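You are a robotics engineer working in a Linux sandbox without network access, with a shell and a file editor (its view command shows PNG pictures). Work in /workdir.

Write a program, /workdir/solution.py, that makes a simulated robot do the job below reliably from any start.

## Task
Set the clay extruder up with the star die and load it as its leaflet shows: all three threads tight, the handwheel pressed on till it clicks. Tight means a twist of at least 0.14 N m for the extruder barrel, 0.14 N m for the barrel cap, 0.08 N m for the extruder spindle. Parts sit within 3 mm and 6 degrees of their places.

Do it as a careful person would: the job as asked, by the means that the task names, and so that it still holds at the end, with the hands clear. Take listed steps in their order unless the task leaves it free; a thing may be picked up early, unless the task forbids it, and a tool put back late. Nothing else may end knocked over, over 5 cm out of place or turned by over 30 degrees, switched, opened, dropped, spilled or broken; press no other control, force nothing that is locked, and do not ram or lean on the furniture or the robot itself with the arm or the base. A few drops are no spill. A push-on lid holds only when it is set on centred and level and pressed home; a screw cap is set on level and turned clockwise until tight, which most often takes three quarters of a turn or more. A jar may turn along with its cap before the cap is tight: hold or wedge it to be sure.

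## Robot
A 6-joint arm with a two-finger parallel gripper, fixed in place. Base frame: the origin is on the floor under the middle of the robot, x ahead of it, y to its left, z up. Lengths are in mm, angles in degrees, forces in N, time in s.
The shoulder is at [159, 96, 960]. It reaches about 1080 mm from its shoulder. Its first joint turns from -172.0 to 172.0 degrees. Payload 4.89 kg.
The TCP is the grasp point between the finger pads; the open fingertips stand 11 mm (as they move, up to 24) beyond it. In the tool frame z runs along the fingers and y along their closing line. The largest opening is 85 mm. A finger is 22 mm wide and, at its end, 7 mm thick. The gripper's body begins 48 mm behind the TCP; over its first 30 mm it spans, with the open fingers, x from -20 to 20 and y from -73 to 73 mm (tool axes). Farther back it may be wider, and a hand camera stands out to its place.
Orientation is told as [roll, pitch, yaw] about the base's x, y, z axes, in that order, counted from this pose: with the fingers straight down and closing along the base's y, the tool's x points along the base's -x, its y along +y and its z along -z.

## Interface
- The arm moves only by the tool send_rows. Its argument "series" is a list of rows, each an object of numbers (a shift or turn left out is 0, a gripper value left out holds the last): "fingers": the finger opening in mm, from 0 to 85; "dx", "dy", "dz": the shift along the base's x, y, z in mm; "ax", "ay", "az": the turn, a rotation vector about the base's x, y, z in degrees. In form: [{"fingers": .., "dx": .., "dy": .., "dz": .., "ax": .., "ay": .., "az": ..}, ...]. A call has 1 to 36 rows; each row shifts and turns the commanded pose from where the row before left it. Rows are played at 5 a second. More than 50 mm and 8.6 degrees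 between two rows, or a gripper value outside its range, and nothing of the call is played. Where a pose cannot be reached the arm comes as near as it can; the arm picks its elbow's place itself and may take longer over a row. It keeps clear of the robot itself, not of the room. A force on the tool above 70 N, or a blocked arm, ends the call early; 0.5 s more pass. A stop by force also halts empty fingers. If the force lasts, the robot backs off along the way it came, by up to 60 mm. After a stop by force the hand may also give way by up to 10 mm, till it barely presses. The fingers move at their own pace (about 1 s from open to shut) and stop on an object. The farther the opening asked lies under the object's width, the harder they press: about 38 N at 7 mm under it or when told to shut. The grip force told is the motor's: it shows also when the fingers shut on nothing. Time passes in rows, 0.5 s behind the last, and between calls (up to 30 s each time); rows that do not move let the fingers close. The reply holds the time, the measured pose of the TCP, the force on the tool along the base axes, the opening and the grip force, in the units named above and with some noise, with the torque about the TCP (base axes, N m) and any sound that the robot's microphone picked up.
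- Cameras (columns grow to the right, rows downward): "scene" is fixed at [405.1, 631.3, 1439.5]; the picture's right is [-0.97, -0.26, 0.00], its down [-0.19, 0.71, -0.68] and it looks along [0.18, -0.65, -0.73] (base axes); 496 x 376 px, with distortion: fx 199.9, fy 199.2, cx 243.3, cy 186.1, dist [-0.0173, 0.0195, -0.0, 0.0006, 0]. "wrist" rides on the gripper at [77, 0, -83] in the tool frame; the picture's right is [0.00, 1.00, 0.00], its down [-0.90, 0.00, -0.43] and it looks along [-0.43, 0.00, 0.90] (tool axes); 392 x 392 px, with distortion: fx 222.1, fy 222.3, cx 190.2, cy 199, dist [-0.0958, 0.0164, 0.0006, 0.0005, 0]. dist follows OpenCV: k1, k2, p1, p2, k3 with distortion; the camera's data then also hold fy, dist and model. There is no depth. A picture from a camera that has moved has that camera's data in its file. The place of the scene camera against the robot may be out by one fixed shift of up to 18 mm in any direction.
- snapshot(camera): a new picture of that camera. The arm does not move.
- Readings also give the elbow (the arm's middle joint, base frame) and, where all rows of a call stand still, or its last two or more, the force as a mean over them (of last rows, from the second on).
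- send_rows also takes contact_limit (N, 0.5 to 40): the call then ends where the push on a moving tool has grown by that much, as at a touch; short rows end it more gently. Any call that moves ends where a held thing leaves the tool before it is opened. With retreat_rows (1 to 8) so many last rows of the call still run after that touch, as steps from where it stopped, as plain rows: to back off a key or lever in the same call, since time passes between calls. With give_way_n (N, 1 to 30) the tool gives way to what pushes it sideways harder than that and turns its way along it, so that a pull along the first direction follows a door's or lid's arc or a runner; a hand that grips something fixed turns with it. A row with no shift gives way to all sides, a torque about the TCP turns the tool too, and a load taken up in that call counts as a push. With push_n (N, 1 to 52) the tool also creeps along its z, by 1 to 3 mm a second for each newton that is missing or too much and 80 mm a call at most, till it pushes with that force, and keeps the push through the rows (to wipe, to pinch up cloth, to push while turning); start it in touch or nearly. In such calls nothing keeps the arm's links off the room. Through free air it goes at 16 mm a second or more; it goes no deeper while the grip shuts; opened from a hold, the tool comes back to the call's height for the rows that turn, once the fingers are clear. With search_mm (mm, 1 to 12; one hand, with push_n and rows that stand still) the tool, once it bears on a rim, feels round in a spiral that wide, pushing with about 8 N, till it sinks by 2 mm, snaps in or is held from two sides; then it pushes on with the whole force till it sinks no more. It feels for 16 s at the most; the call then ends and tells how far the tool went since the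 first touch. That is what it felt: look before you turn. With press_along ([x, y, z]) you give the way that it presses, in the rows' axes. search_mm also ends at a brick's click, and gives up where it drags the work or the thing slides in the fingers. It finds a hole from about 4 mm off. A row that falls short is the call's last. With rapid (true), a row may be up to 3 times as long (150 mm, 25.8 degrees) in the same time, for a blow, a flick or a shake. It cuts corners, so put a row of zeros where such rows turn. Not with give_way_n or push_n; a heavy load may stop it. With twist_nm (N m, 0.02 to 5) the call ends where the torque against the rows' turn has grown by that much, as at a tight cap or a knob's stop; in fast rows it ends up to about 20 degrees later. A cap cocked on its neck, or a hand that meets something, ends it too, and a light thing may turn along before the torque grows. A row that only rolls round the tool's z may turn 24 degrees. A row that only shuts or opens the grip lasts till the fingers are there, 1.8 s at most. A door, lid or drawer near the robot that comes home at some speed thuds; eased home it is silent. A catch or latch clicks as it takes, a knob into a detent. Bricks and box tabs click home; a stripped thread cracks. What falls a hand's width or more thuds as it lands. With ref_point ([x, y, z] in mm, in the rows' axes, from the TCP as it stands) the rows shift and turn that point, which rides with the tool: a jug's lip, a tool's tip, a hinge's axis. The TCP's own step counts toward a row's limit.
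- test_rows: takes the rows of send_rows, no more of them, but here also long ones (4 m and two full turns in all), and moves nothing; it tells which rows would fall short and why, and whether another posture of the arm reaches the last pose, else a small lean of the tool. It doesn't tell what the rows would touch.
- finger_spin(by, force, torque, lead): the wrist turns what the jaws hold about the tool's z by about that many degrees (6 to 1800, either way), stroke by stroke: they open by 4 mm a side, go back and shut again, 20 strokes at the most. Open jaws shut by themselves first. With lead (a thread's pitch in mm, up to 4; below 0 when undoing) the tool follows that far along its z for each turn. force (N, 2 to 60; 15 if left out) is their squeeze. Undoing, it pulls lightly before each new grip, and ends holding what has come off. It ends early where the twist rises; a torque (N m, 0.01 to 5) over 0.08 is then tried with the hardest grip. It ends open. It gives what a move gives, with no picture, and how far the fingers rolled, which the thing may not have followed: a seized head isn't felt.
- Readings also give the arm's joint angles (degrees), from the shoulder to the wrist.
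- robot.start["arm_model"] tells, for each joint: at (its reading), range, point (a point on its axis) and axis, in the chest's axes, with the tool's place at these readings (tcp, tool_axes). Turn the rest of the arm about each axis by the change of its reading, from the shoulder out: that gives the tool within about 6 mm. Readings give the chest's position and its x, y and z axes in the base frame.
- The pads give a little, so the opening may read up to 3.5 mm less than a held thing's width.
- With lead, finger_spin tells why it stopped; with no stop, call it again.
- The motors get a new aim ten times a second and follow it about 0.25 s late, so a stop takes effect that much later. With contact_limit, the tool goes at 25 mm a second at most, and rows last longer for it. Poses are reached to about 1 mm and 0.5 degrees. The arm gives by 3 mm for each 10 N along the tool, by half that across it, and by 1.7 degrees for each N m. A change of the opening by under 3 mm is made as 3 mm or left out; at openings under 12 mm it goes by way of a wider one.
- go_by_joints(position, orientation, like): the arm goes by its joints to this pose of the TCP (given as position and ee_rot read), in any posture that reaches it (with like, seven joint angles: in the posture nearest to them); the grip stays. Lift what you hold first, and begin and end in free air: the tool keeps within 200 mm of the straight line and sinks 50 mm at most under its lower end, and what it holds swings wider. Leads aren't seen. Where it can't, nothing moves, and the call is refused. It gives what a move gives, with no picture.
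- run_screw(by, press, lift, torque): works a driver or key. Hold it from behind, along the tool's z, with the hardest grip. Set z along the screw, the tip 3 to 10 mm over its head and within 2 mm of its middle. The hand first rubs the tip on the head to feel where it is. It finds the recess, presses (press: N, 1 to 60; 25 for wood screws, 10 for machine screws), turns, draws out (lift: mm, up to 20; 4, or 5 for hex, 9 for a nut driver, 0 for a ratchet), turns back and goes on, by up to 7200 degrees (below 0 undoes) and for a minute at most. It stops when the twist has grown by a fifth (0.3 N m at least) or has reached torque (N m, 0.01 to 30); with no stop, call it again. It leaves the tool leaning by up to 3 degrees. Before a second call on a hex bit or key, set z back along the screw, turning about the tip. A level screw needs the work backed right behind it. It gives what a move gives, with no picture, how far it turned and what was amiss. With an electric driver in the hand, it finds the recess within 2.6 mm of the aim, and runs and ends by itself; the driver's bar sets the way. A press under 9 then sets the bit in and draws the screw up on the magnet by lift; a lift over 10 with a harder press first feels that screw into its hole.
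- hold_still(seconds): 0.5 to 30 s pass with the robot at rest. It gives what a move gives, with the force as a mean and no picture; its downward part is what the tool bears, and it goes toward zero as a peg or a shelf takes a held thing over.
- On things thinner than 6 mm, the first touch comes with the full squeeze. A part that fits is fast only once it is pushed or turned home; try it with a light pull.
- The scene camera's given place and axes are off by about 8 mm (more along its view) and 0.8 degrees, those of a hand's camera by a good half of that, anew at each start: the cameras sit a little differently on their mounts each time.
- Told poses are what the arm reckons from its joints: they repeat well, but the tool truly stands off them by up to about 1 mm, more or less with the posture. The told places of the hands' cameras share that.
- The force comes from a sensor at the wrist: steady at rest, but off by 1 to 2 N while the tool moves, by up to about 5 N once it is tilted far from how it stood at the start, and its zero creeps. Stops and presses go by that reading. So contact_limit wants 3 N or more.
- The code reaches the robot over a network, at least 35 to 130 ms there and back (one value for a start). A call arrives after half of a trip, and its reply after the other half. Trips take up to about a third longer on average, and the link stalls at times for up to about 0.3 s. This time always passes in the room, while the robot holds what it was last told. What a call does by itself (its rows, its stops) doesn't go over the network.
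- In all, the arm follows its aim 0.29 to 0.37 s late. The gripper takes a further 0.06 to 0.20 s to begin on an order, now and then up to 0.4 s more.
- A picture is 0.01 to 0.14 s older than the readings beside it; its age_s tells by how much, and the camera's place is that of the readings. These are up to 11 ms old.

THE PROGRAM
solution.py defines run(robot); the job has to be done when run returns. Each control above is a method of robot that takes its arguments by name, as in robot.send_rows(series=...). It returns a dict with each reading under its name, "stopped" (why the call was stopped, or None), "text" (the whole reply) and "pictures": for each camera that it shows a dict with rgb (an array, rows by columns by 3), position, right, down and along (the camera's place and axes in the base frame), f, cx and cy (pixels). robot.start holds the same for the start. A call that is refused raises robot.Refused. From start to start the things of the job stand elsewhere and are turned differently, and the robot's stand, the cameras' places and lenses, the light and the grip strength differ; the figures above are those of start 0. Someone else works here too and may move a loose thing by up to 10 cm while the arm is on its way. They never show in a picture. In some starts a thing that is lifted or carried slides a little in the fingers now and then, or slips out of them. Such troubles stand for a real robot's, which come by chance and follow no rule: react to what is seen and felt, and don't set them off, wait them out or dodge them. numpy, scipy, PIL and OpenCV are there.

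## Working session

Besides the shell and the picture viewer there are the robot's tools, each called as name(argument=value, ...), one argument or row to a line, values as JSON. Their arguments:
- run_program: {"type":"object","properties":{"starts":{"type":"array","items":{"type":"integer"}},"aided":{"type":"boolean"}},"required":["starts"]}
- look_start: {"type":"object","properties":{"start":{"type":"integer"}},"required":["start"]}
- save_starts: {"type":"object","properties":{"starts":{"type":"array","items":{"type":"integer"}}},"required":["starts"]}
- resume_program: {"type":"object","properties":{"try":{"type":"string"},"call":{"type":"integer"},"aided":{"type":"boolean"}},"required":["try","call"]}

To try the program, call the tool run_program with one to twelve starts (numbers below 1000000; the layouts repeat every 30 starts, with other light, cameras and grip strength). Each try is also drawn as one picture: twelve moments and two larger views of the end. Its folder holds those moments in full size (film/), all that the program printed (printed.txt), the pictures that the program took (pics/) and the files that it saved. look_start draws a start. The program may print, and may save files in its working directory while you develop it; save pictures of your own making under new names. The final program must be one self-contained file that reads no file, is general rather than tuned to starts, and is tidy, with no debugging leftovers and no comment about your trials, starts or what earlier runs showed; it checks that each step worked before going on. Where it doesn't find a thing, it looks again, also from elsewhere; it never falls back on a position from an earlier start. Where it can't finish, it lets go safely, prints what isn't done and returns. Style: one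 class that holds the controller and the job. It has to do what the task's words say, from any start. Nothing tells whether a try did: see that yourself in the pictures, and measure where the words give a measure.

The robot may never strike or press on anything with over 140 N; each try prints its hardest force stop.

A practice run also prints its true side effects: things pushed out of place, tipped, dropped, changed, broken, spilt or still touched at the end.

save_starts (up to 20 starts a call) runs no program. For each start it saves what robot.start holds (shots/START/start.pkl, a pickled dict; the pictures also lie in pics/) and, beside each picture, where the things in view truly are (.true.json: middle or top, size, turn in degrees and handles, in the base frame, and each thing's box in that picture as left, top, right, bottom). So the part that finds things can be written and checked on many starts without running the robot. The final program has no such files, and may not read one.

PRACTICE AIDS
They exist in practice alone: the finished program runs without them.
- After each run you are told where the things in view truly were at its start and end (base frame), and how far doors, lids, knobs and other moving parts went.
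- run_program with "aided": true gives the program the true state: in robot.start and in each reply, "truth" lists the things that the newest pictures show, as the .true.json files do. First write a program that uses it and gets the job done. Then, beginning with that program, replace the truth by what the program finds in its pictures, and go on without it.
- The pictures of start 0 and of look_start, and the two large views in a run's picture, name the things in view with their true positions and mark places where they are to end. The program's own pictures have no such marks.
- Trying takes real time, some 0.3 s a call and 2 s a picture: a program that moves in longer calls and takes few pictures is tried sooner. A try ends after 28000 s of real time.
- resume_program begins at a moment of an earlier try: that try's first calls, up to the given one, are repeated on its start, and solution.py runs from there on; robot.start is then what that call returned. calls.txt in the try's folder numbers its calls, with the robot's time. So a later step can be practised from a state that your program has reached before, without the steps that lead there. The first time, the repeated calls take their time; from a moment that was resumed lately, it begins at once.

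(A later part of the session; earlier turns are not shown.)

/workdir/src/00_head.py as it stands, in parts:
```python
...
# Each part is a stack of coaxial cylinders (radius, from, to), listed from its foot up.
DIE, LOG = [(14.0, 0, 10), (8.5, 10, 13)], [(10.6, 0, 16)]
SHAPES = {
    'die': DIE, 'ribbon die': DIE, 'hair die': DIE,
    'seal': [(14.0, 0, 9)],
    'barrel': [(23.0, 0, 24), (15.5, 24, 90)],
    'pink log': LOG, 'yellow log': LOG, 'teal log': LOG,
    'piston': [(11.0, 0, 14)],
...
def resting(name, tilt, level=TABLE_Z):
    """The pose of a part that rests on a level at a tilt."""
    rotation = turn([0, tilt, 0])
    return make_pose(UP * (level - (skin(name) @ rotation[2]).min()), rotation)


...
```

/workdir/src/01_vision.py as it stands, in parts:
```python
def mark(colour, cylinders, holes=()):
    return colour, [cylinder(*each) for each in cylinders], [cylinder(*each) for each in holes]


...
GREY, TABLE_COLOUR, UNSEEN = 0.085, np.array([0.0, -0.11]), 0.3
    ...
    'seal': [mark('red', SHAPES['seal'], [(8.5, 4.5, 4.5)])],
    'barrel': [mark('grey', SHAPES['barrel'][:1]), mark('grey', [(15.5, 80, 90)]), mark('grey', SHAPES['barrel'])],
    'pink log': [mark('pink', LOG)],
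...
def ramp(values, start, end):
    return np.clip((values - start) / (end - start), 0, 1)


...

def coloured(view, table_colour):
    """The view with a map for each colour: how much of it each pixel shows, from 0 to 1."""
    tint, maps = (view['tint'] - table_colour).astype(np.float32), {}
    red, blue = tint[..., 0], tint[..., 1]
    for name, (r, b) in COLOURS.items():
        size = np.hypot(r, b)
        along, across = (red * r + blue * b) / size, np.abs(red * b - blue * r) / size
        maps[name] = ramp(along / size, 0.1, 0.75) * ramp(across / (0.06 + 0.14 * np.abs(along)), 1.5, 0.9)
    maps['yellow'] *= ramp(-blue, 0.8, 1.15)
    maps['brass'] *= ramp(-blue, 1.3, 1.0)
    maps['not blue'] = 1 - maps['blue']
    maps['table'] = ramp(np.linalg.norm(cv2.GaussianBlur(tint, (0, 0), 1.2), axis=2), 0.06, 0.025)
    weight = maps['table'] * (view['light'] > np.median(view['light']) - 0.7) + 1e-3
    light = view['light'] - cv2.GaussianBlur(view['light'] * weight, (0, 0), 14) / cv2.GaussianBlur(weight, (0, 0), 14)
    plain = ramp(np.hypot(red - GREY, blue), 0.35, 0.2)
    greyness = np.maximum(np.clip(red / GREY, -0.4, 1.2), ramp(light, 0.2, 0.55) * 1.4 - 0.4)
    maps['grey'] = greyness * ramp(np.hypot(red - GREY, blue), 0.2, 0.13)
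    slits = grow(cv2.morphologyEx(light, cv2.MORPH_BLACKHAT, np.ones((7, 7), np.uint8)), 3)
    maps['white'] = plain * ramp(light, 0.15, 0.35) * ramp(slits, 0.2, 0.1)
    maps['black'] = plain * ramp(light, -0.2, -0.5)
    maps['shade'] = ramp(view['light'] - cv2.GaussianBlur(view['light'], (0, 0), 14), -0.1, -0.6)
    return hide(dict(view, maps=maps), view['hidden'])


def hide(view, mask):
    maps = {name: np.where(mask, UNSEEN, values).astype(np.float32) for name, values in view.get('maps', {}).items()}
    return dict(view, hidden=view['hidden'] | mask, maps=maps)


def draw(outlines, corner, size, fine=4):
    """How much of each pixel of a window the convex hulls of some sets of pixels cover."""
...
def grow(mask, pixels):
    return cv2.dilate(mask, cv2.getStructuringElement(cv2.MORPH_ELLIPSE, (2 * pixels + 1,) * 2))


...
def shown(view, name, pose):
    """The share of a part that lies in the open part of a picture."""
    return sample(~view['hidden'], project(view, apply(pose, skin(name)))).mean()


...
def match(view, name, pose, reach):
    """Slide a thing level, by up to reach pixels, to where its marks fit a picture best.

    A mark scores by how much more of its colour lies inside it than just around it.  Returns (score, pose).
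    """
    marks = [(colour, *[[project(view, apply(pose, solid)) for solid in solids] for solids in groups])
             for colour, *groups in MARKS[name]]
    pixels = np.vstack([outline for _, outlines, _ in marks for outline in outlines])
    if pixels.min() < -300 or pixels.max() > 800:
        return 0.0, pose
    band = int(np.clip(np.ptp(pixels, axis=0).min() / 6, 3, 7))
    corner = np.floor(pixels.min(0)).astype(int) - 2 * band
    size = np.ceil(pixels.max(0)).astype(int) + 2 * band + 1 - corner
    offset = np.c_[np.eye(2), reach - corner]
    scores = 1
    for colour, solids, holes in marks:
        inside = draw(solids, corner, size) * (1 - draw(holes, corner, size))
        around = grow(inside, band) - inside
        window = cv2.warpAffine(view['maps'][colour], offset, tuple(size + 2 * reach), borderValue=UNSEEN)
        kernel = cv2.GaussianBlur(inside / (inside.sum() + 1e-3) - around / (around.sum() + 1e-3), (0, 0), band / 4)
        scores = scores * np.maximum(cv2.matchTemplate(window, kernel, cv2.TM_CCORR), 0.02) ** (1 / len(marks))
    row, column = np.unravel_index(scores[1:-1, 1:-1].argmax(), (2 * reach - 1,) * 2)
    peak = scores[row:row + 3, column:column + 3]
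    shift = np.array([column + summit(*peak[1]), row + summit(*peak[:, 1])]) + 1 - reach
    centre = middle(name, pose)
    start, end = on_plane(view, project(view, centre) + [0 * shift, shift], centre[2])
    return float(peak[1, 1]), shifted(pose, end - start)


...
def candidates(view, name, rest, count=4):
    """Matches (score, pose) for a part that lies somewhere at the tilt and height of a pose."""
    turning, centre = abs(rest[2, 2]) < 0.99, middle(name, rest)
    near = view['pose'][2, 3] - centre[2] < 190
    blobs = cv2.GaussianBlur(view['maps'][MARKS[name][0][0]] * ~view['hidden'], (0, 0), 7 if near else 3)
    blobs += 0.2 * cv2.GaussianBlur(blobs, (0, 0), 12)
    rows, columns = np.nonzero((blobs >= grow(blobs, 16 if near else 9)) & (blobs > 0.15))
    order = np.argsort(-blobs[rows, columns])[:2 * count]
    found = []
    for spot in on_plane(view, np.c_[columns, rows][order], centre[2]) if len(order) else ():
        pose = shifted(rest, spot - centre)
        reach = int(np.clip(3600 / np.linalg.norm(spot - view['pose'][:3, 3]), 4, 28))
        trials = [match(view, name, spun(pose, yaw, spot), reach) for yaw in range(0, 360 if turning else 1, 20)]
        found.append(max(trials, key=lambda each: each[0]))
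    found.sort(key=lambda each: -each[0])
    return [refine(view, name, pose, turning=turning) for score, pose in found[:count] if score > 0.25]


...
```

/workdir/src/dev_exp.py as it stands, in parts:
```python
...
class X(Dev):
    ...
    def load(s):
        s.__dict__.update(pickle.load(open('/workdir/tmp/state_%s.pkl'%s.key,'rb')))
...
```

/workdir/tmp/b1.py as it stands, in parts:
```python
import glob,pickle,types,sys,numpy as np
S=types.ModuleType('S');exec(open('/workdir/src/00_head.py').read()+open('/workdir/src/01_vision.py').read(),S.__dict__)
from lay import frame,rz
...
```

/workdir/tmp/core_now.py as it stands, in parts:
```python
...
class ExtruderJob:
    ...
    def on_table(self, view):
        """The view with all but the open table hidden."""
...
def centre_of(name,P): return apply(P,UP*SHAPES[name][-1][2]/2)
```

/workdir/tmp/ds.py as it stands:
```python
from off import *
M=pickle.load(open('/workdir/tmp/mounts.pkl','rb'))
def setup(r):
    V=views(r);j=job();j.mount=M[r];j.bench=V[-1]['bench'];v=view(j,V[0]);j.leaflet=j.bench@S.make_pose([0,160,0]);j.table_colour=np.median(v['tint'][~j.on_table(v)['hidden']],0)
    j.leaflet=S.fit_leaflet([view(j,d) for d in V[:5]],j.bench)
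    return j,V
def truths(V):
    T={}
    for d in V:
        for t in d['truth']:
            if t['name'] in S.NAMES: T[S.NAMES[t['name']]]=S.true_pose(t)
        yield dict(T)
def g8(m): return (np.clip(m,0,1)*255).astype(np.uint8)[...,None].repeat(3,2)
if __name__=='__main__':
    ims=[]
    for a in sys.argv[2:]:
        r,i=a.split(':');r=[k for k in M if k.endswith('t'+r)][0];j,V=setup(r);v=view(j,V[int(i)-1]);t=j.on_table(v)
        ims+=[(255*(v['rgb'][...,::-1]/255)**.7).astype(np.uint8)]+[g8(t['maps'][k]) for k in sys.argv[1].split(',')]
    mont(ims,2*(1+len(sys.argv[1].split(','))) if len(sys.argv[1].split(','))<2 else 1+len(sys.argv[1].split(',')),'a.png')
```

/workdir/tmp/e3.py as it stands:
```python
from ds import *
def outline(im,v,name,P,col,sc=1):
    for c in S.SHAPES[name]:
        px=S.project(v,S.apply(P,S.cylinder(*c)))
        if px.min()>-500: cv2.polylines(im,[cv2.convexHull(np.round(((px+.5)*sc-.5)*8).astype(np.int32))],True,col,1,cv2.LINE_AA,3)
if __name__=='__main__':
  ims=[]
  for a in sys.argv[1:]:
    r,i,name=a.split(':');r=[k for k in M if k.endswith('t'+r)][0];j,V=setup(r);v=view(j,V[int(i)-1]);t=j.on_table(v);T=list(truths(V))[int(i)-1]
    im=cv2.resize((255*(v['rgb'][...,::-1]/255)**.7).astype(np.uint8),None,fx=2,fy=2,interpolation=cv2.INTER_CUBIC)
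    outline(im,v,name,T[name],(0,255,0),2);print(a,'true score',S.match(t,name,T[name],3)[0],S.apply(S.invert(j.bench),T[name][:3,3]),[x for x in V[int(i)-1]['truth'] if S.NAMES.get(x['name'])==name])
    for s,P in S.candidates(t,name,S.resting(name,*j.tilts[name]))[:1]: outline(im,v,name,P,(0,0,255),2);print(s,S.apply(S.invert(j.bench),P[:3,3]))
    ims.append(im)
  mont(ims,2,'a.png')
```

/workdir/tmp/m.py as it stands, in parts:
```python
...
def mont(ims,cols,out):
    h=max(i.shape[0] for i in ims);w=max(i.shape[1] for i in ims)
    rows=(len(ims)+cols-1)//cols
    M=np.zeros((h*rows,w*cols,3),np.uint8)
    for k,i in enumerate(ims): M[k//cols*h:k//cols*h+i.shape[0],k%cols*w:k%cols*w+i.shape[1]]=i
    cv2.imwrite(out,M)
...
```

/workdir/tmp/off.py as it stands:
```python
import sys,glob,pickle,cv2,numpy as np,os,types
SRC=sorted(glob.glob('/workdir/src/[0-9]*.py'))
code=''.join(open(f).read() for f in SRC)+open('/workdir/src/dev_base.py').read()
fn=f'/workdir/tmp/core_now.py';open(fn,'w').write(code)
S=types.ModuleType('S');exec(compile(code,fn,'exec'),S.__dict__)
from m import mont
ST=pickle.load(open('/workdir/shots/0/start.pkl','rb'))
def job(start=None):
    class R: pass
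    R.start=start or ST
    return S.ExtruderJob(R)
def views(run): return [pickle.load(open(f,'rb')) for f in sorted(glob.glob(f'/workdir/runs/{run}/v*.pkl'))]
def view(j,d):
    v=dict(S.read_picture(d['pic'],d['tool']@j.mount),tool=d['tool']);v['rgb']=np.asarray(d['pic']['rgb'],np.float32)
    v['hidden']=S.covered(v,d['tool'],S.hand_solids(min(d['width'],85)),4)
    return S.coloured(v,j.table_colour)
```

View /workdir/tmp/a.png

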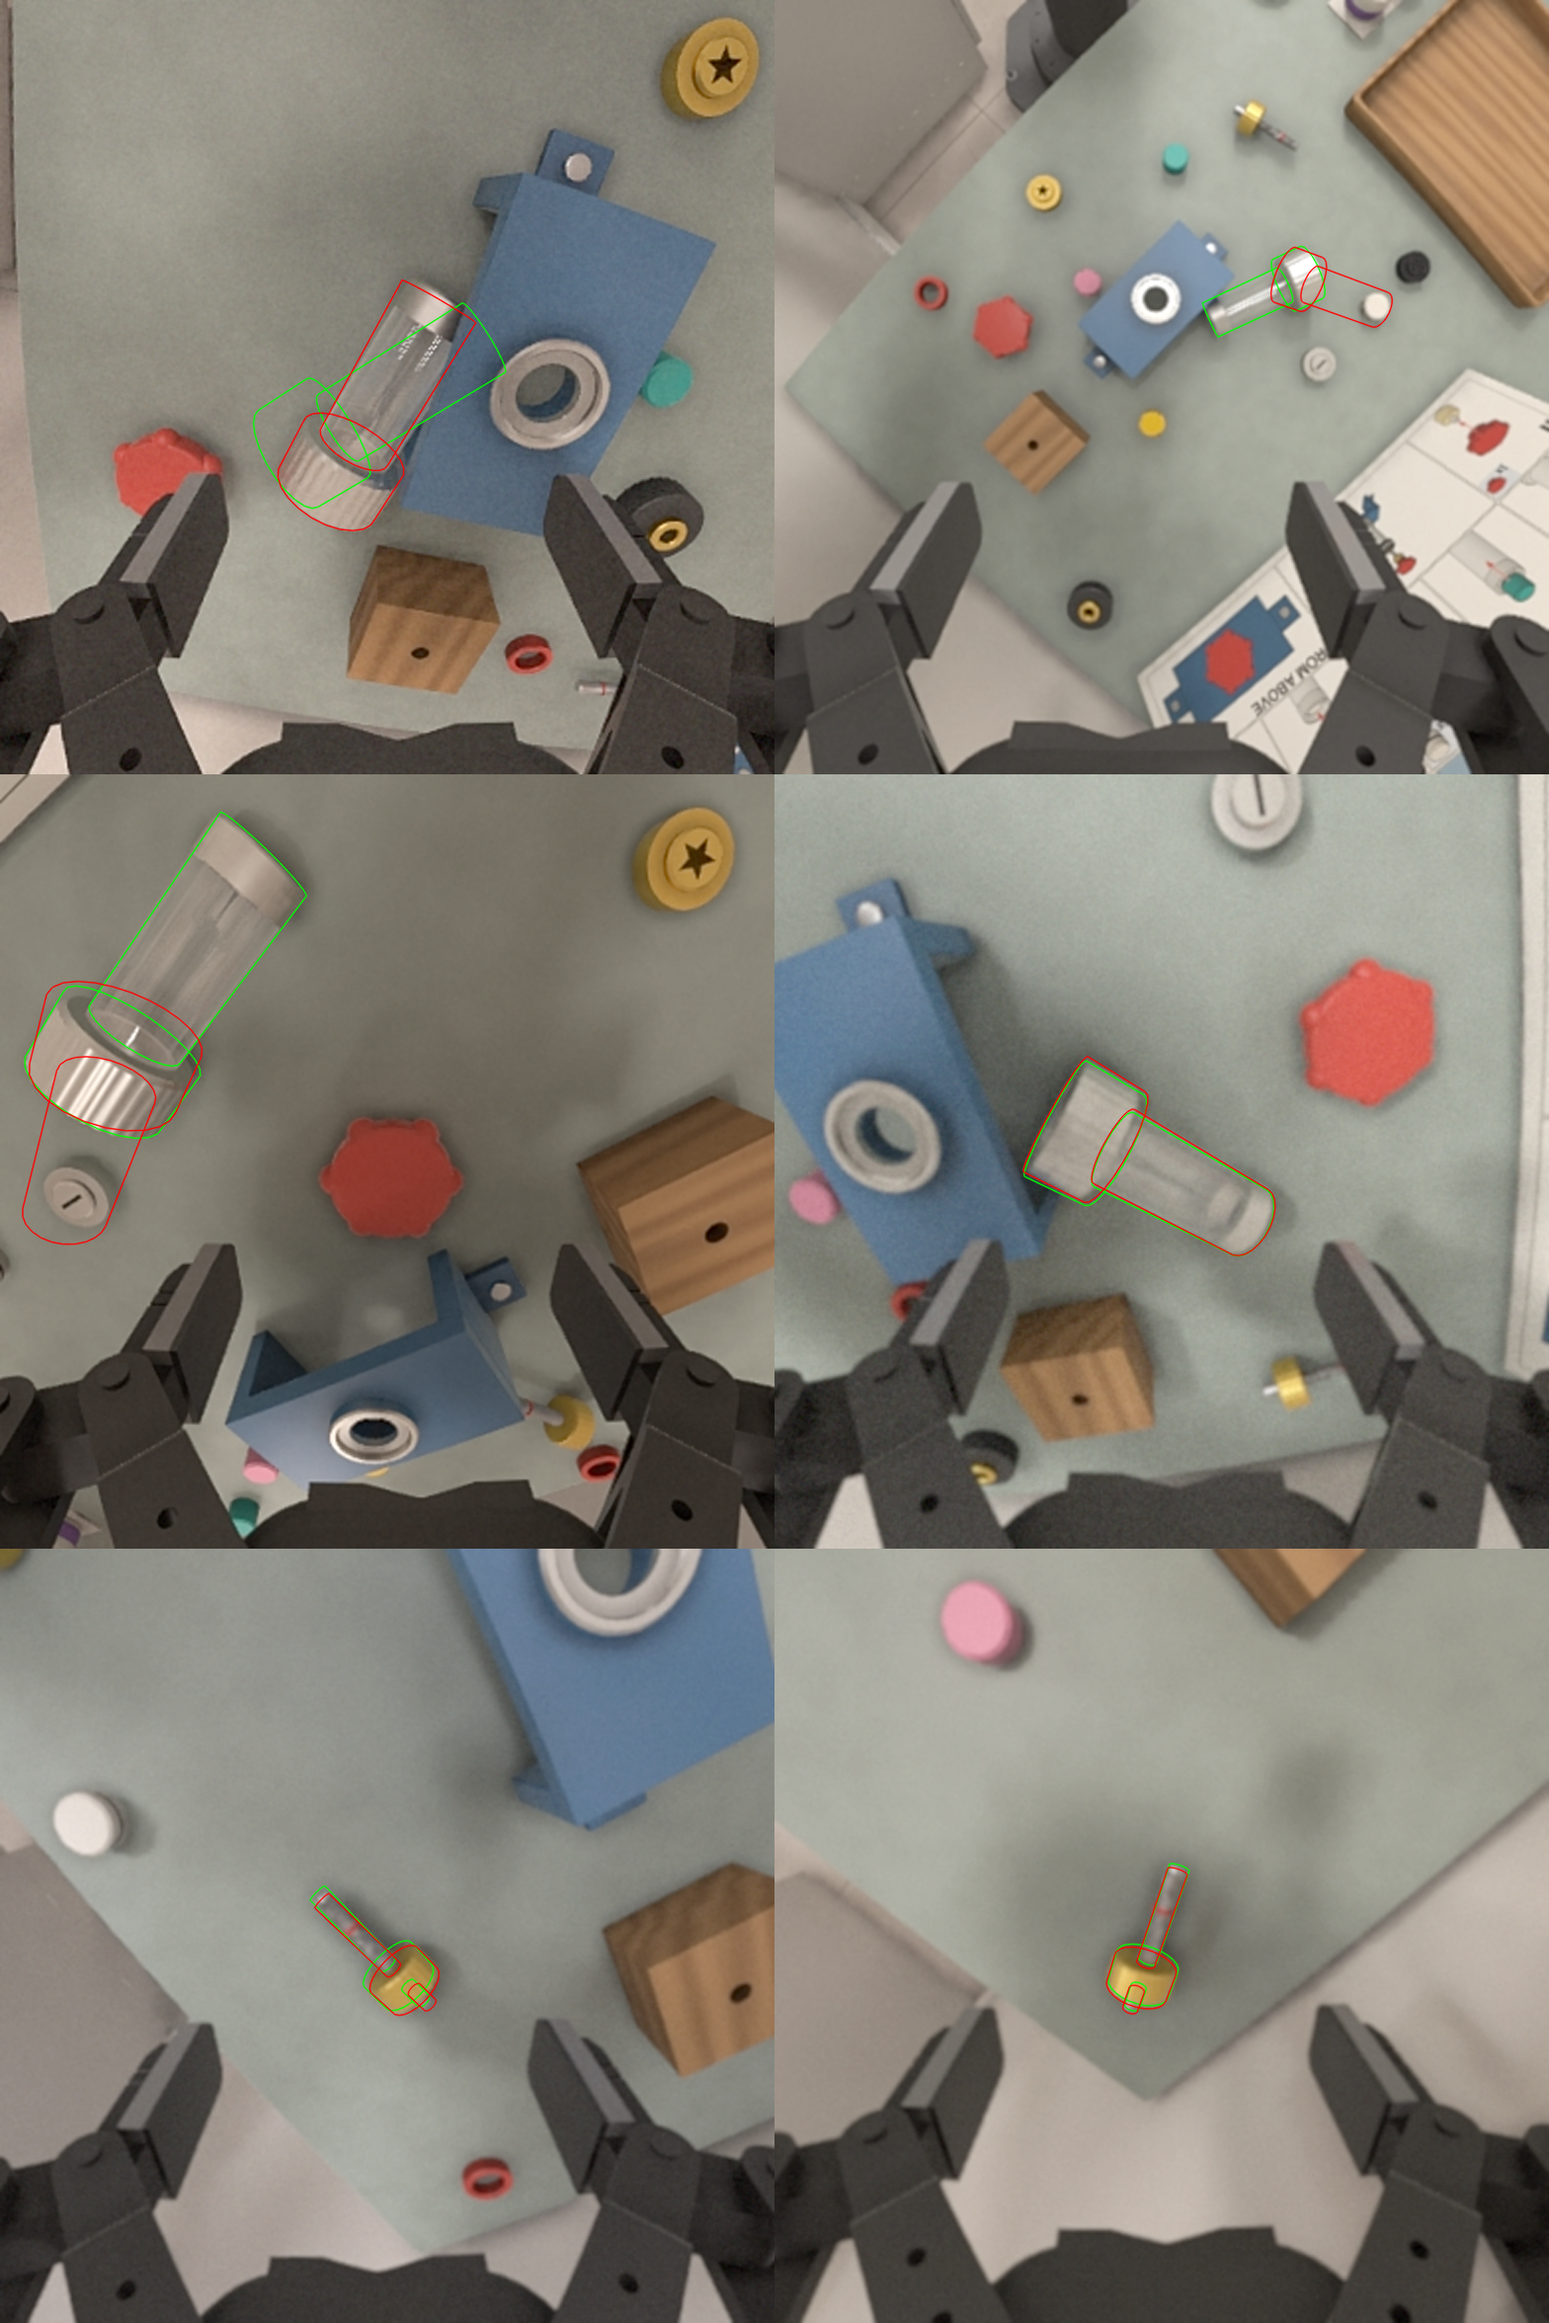

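```bash
cd /workdir && python - <<'E'
import re
p='src/01_vision.py';s=open(p).read()
s=s.replace("""[mark('grey', SHAPES['barrel'][:1]), mark('grey', [(15.5, 80, 90)]), mark('grey', SHAPES['barrel'])],""",
"""[mark('grey', [NUT]), mark('grey', [(15.5, 24, 60)], [NUT]), mark('grey', [(15.5, 60, 90)])],""")
s=s.replace("""    scores = 1
    for colour, solids, holes in marks:
        inside = draw(solids, corner, size) * (1 - draw(holes, corner, size))
        around = grow(inside, band) - inside
""","""    masks = [(colour, draw(solids, corner, size) * (1 - draw(holes, corner, size))) for colour, solids, holes in marks]
    scores = 1
    for colour, inside in masks:
        around = np.maximum(grow(inside, band) - sum(mask for other, mask in masks if other == colour), 0)
""")
open(p,'w').write(s)
p='src/00_head.py';s=open(p).read()
s=s.replace("DIE, LOG = [(14.0, 0, 10), (8.5, 10, 13)], [(10.6, 0, 16)]","DIE, LOG, NUT = [(14.0, 0, 10), (8.5, 10, 13)], [(10.6, 0, 16)], (23.0, 0, 24)")
s=s.replace("'barrel': [(23.0, 0, 24), (15.5, 24, 90)],","'barrel': [NUT, (15.5, 24, 90)],")
open(p,'w').write(s)
E
cd tmp; cat > e4.py <<'E'
from ds import *
name=sys.argv[2];out=[]
for r in list(M)[int(sys.argv[1])::2]:
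    j,V=setup(r)
    for i,(d,T) in enumerate(zip(V,truths(V))):
        if i in (6,8,9,10) or name not in T: continue
        v=view(j,d);t=j.on_table(v);vis=S.shown(t,name,T[name])
        C=sorted([c for c in S.candidates(t,name,S.resting(name,*j.tilts[name])) if S.shown(t,name,c[1])>.6],key=lambda c:-c[0])
        if C:
            s,P=C[0];e=S.centre_of(name,P)-S.centre_of(name,T[name]);a=np.degrees(np.arccos(min(1,T[name][:3,2]@P[:3,2])))
            out.append((int(r[-2:].strip('t')),i+1,vis,s,e@P[:3,2],e@P[:3,1],a,d['tag']==name))
        else: out.append((int(r[-2:].strip('t')),i+1,vis,0,0,0,0,d['tag']==name))
pickle.dump(out,open(f'e4_{sys.argv[1]}.pkl','wb'))
E
cat > e4s.py <<'E'
import pickle,numpy as np
np.set_printoptions(suppress=True,linewidth=200,precision=2)
a=np.array(sum((pickle.load(open(f'e4_{k}.pkl','rb')) for k in (0,1)),[]),float)
e=np.hypot(a[:,4],a[:,5]);ok=(e<9)&(a[:,3]>0)
f=a[:,2]>.95
print('score',np.percentile(a[f&ok,3],[0,5,25,50]),'err',np.percentile(e[f&ok],[50,95]),'n',f.sum(),'missed',a[f&~(ok&(a[:,3]>.38))][:,:2].astype(int).tolist())
print('false\n',a[~ok&(a[:,3]>.3)][:,:7]);print('close\n',a[a[:,7]>0][:,:7])
E
export OMP_NUM_THREADS=1; time (python e4.py 0 barrel & python e4.py 1 barrel; wait); python e4s.py
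```

```text
score [0.44 0.45 0.53 0.58] err [1.62 4.74] n 42 missed []
false
 [[   1.     22.      0.34    0.31  -40.     34.05   47.61]
 [  30.     14.      0.24    0.32 -134.23 -103.04   12.71]
 [  30.     18.      0.31    0.31   74.82 -122.92  140.04]
 [  33.      4.      0.13    0.35 -167.22 -253.86   10.86]
 [  38.     13.      0.71    0.46  -18.51   -1.97    2.16]
 [  41.      8.      0.36    0.39   32.07   31.7   132.79]
 [  41.     18.      0.69    0.43  -16.89    1.28    2.99]
 [  41.     22.      0.35    0.42   33.31   38.59   82.36]
 [  48.      8.      0.49    0.4    31.92  -31.17   40.92]
 [  48.     17.      0.55    0.5   -17.05   -3.96  112.81]
 [  48.     19.      0.33    0.33  -10.89   31.69  135.94]
 [  50.     16.      0.63    0.38  -19.69   -2.23  167.65]
 [  50.     22.      0.62    0.31   18.11    0.29    3.22]
 [  32.     13.      0.58    0.41   25.46   -1.87    0.79]
 [  32.     18.      0.11    0.32  197.67  -14.89  167.43]
 [  39.     20.      0.49    0.33   -2.99   11.58   16.61]
 [  46.      2.      0.73    0.41    8.74    2.39  155.36]
 [  46.      3.      0.75    0.33  -20.33    1.09   28.41]
 [  46.      4.      0.51    0.4    -5.49   30.93  106.29]
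 [  46.      6.      0.58    0.31   -3.02   36.87  101.67]
 [  46.     12.      0.5     0.34   19.79   33.21  132.84]
 [  46.     20.      0.77    0.43   -9.97    0.69   27.19]
 [  46.     21.      0.75    0.41   39.71  -28.4   104.82]
 [  49.      5.      0.78    0.37    7.46  -32.16   96.55]
 [  53.     19.      0.49    0.37  -14.92  -13.85   34.3 ]]
close
 [[  1.    21.     0.83   0.5   -2.88  -0.4    2.57]
 [ 30.    21.     0.99   0.61   0.56   0.32   1.1 ]
 [ 33.    21.     0.92   0.63   1.01  -0.55   0.55]
 [ 38.    21.     1.     0.64  -0.01   0.47   1.96]
 [ 41.    21.     0.99   0.56   0.4    0.67   0.7 ]
 [ 48.    21.     0.86   0.64  -1.5    0.81  75.75]
 [ 50.    21.     1.     0.47  -0.96   2.37   4.72]
 [  4.    21.     1.     0.59  -0.5    0.34   1.03]
 [ 32.    21.     1.     0.61   0.1   -0.42   0.62]
 [ 35.    21.     1.     0.57   1.4   -0.02   0.51]
 [ 39.    21.     0.96   0.67   0.12   0.89   0.52]
 [ 46.    21.     0.75   0.41  39.71 -28.4  104.82]
 [ 49.    21.     1.     0.63   0.33  -0.18   0.5 ]
 [ 53.    21.     1.     0.64   0.9   -1.15   1.71]]
real	1m53.703s
user	3m40.557s
sys	0m1.025s
```

```bash
cd /workdir/tmp; python e3.py 46:21:barrel 46:20:barrel 48:17:barrel 50:21:barrel | cut -c1-150; cp a.png b.png; python ds.py grey 46:21 46:20 48:17 50:21
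```

```text
46:21:barrel true score 0.10551450401544571 [ 62.52 -72.85  24.7 ] [{'name': 'extruder barrel', 'centre': [654.0, -25.0, 760.0], 'size': [46.0, 46.0, 
0.4120691418647766 [ 40.49 -69.07  25.19]
46:20:barrel true score 0.11478780210018158 [ 62.52 -72.85  24.7 ] [{'name': 'extruder barrel', 'centre': [654.0, -25.0, 760.0], 'size': [46.0, 46.0, 
0.42286416888237 [ 93.31 -59.84  25.19]
48:17:barrel true score 0.02870342507958412 [15.62 18.78 24.7 ] [{'name': 'extruder barrel', 'centre': [396.0, 546.0, 760.0], 'size': [46.0, 46.0, 90.
0.5041542053222656 [-65.62  52.54  25.19]
50:21:barrel true score 0.45777133107185364 [ 69.32 -71.2   24.7 ] [{'name': 'extruder barrel', 'centre': [765.0, 93.0, 760.0], 'size': [46.0, 46.0, 9
0.47076818346977234 [ 71.15 -77.07  25.19]
```

View /workdir/tmp/b.png

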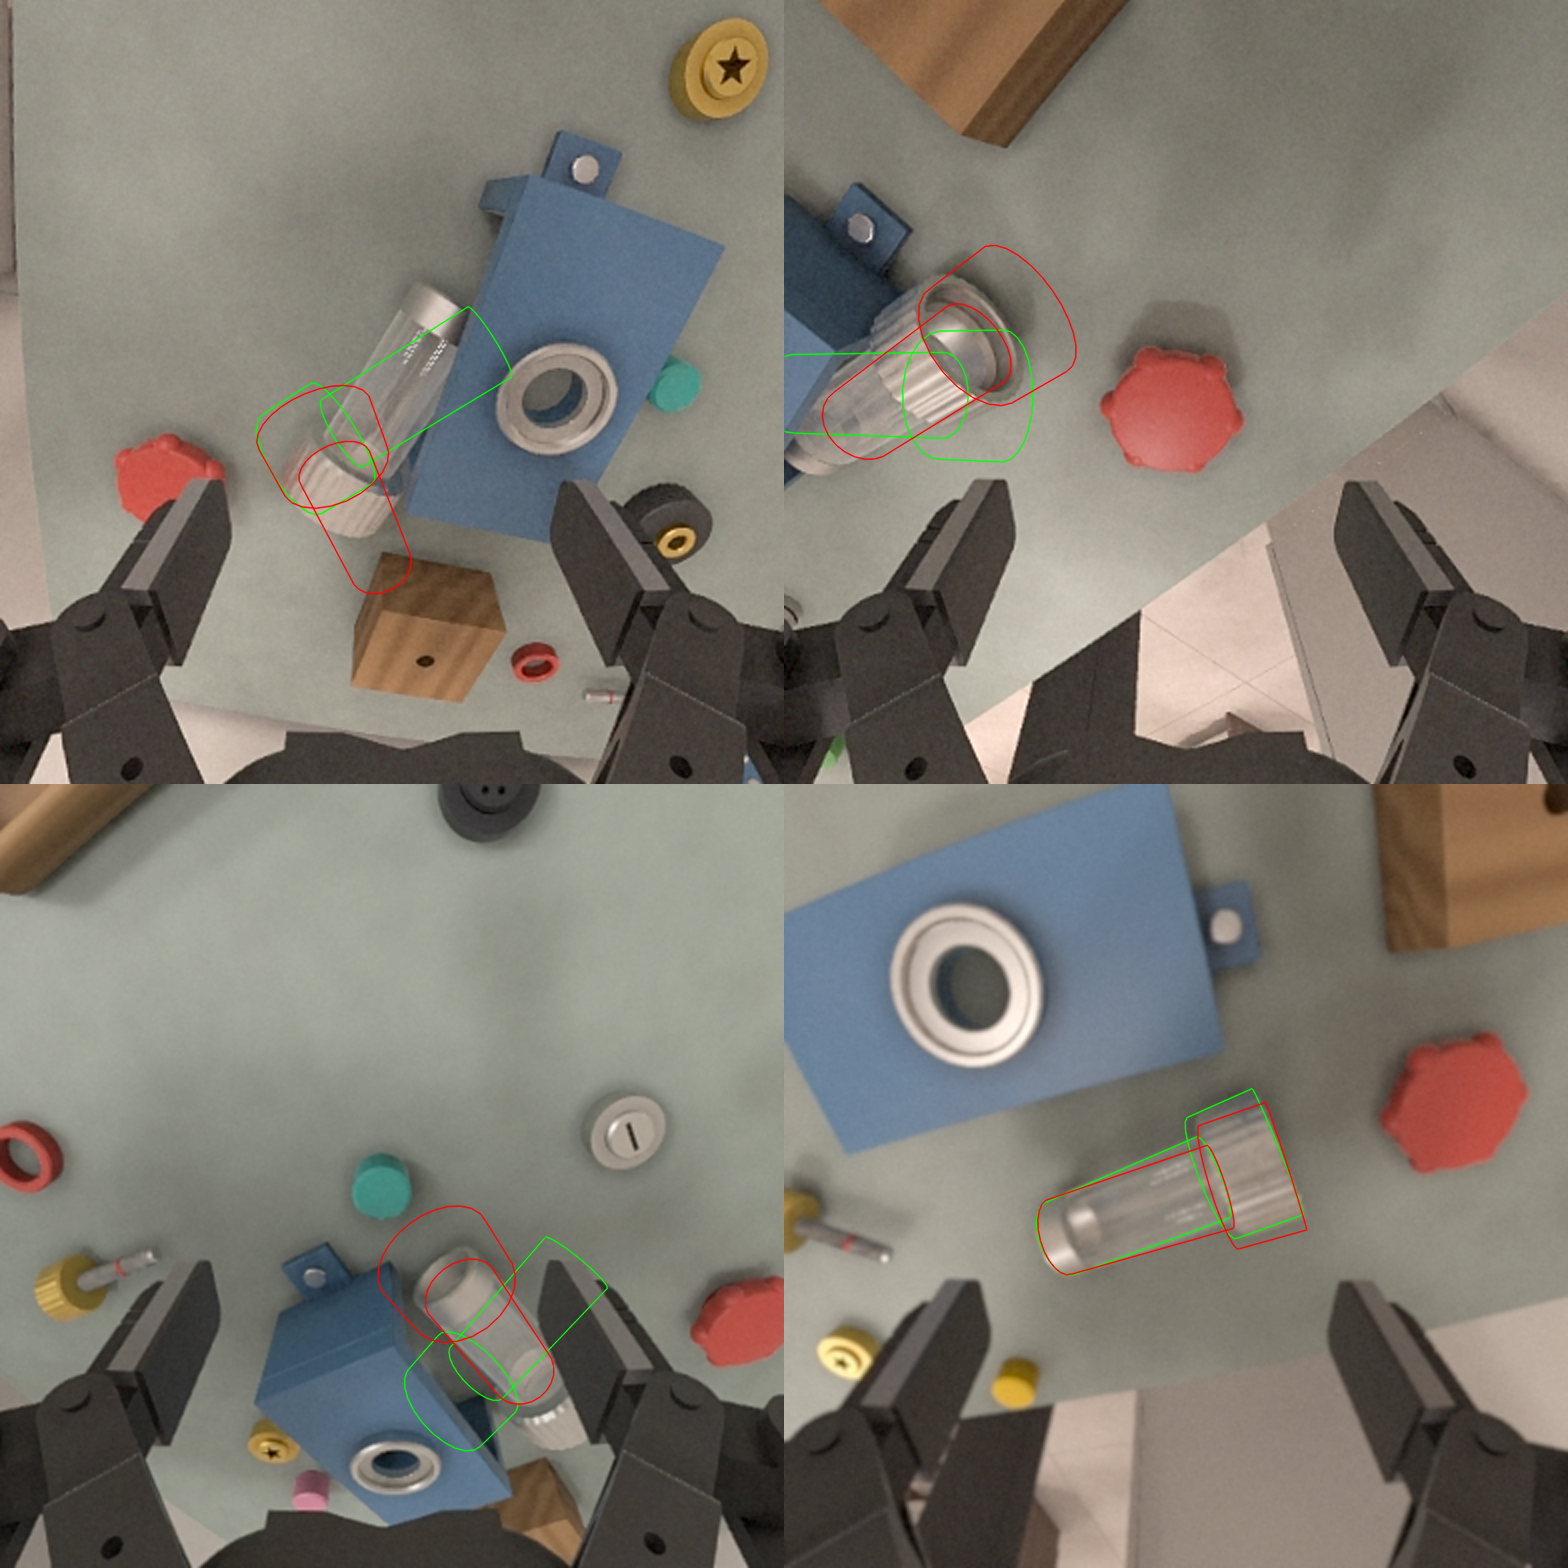

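View /workdir/tmp/a.png

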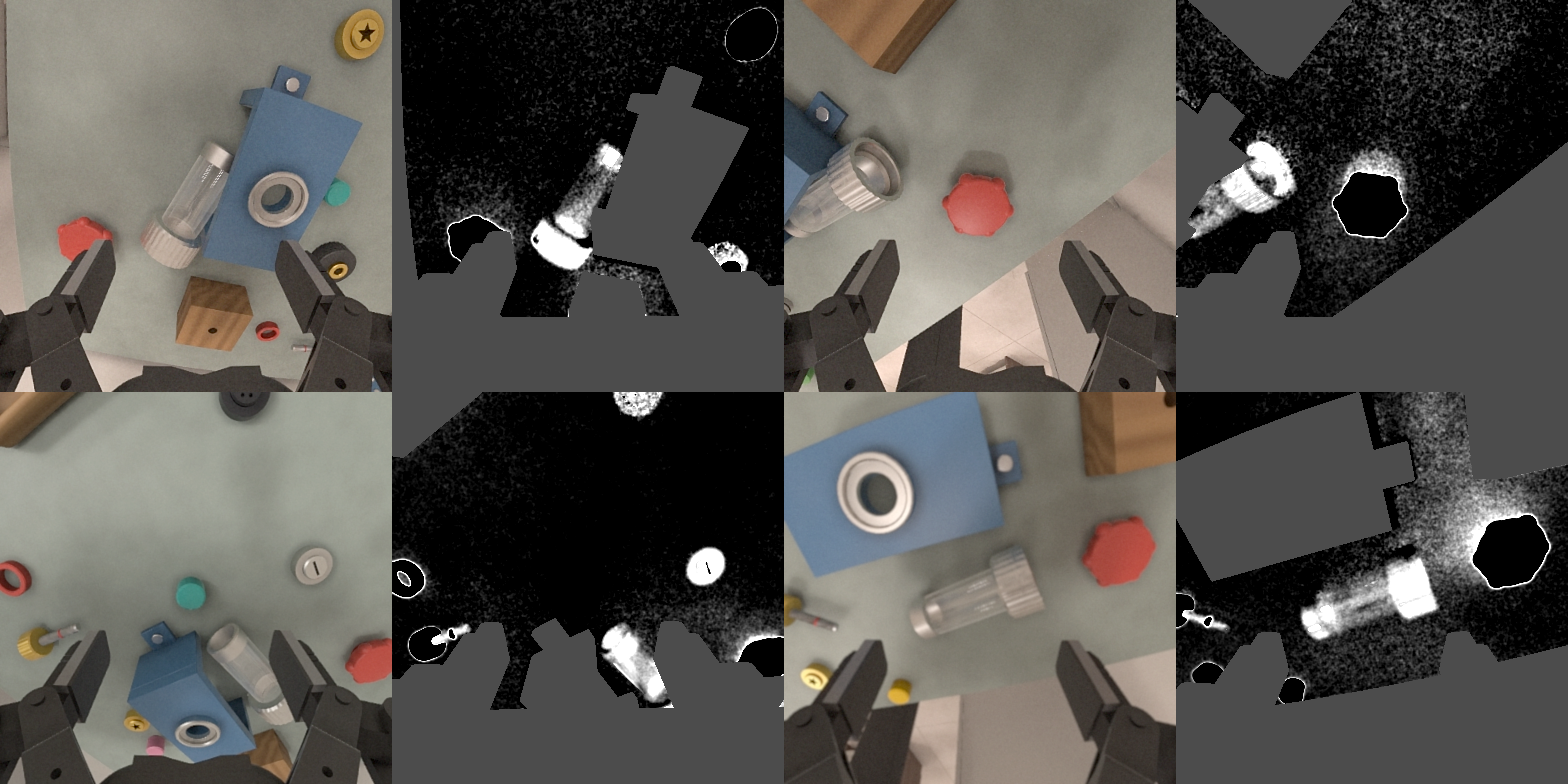

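```bash
cd /workdir && python - <<'E'
p='src/01_vision.py';s=open(p).read()
s=s.replace("""[mark('grey', [NUT]), mark('grey', [(15.5, 24, 60)], [NUT]), mark('grey', [(15.5, 60, 90)])],""",
"""[mark('grey', [NUT]), mark('grey', SHAPES['barrel'][1:], [NUT]), mark('edge', SHAPES['barrel'])],""")
s=s.replace("""def coloured(view, table_colour):""",'''def edges(image):
    """Squared slopes of an image as complex numbers, so that dark to light counts like light to dark."""
    smooth = cv2.GaussianBlur(image, (0, 0), 1.0)
    return (cv2.Scharr(smooth, -1, 1, 0) + 1j * cv2.Scharr(smooth, -1, 0, 1)) ** 2


def layers(values):
    return np.dstack([values.real, values.imag]).astype(np.float32)


def coloured(view, table_colour):''')
s=s.replace("""    return hide(dict(view, maps=maps), view['hidden'])
""","""    slopes = edges(view['light']) + edges(red) + edges(blue)
    strength = np.abs(slopes) + 1e-9
    maps['edge'] = layers(slopes / strength * ramp(np.sqrt(strength / np.median(strength)), 1.5, 4))
    return hide(dict(view, maps=maps), view['hidden'])
""")
s=s.replace("""    maps = {name: np.where(mask, UNSEEN, values).astype(np.float32) for name, values in view.get('maps', {}).items()}
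""","""    maps = {name: values.copy() for name, values in view['maps'].items()}
    for name, values in maps.items():
        values[mask] = UNSEEN * (name != 'edge')
""")
s=s.replace("""        around = np.maximum(grow(inside, band) - sum(mask for other, mask in masks if other == colour), 0)
        window = cv2.warpAffine(view['maps'][colour], offset, tuple(size + 2 * reach), borderValue=UNSEEN)
        kernel = cv2.GaussianBlur(inside / (inside.sum() + 1e-3) - around / (around.sum() + 1e-3), (0, 0), band / 4)
""","""        if colour == 'edge':
            outline = edges(inside)
            kernel, beyond = layers(outline / (np.abs(outline).sum() + 1e-3)), 0
        else:
            around = np.maximum(grow(inside, band) - sum(mask for other, mask in masks if other == colour), 0)
            kernel, beyond = inside / (inside.sum() + 1e-3) - around / (around.sum() + 1e-3), UNSEEN
        window = cv2.warpAffine(view['maps'][colour], offset, tuple(size + 2 * reach), borderValue=beyond)
        kernel = cv2.GaussianBlur(kernel, (0, 0), band / 4)
""")
s=s.replace("range(0, 360 if turning else 1, 20)","range(0, 360 if turning else 1, 12)")
open(p,'w').write(s)
E
cd tmp; cat > e5.py <<'E'
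from ds import *
ims=[]
for a in sys.argv[1:]:
    r,i=a.split(':');r=[k for k in M if k.endswith('t'+r)][0];j,V=setup(r);v=view(j,V[int(i)-1]);t=j.on_table(v)
    e=t['maps']['edge'];h=((np.arctan2(e[...,1],e[...,0])/2/np.pi%1)*180).astype(np.uint8)
    ims.append(cv2.cvtColor(np.dstack([h,h*0+200,(np.linalg.norm(e,axis=2)*255).clip(0,255).astype(np.uint8)]),cv2.COLOR_HSV2BGR));print({k:x.dtype for k,x in t['maps'].items() if x.dtype!=np.float32})
mont(ims,3,'a.png')
E
python e5.py 46:21 50:21 39:21 1:21 41:1 32:21;export OMP_NUM_THREADS=1; time (python e4.py 0 barrel & python e4.py 1 barrel; wait); python e4s.py
```

```text
{'red': dtype('float64'), 'pink': dtype('float64'), 'teal': dtype('float64'), 'blue': dtype('float64'), 'wood': dtype('float64'), 'brass': dtype('float64'), 'yellow': dtype('float64'), 'not blue': dtype('float64')}
{'red': dtype('float64'), 'pink': dtype('float64'), 'teal': dtype('float64'), 'blue': dtype('float64'), 'wood': dtype('float64'), 'brass': dtype('float64'), 'yellow': dtype('float64'), 'not blue': dtype('float64')}
{'red': dtype('float64'), 'pink': dtype('float64'), 'teal': dtype('float64'), 'blue': dtype('float64'), 'wood': dtype('float64'), 'brass': dtype('float64'), 'yellow': dtype('float64'), 'not blue': dtype('float64')}
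{'red': dtype('float64'), 'pink': dtype('float64'), 'teal': dtype('float64'), 'blue': dtype('float64'), 'wood': dtype('float64'), 'brass': dtype('float64'), 'yellow': dtype('float64'), 'not blue': dtype('float64')}
{'red': dtype('float64'), 'pink': dtype('float64'), 'teal': dtype('float64'), 'blue': dtype('float64'), 'wood': dtype('float64'), 'brass': dtype('float64'), 'yellow': dtype('float64'), 'not blue': dtype('float64')}
{'red': dtype('float64'), 'pink': dtype('float64'), 'teal': dtype('float64'), 'blue': dtype('float64'), 'wood': dtype('float64'), 'brass': dtype('float64'), 'yellow': dtype('float64'), 'not blue': dtype('float64')}
score [0.37 0.41 0.46 0.55] err [1.11 4.52] n 42 missed [[41, 1]]
false
 [[  33.      4.      0.13    0.31 -159.36 -261.59   12.83]
 [  41.     22.      0.35    0.33   24.37   34.89   84.15]
 [  48.     17.      0.55    0.37  -15.74   -3.88  106.56]
 [  32.     12.      0.35    0.31   64.83    1.07  166.46]
 [  32.     13.      0.58    0.31   14.42   -1.17    0.52]]
close
 [[ 1.   21.    0.83  0.5  -2.04 -0.7   1.45]
 [30.   21.    0.99  0.63 -0.84  0.56  0.51]
 [33.   21.    0.92  0.56  1.06 -0.12  1.02]
 [38.   21.    1.    0.59 -1.14 -0.38  0.79]
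 [41.   21.    0.99  0.61 -0.73  0.17  0.57]
 [48.   21.    0.86  0.65 -1.14  0.31 76.08]
 [50.   21.    1.    0.51 -1.11  0.83  2.88]
 [ 4.   21.    1.    0.65 -0.52 -0.14  0.9 ]
 [32.   21.    1.    0.63  0.08 -0.04  0.63]
 [35.   21.    1.    0.56  0.51 -0.23  0.55]
 [39.   21.    0.96  0.63 -0.77  1.12  0.56]
 [46.   21.    0.75  0.39 -0.91  0.32 27.58]
 [49.   21.    1.    0.62 -1.03 -0.21  0.51]
 [53.   21.    1.    0.68  0.36 -0.58  1.33]]
real	3m39.174s
user	7m13.406s
sys	0m0.891s
```

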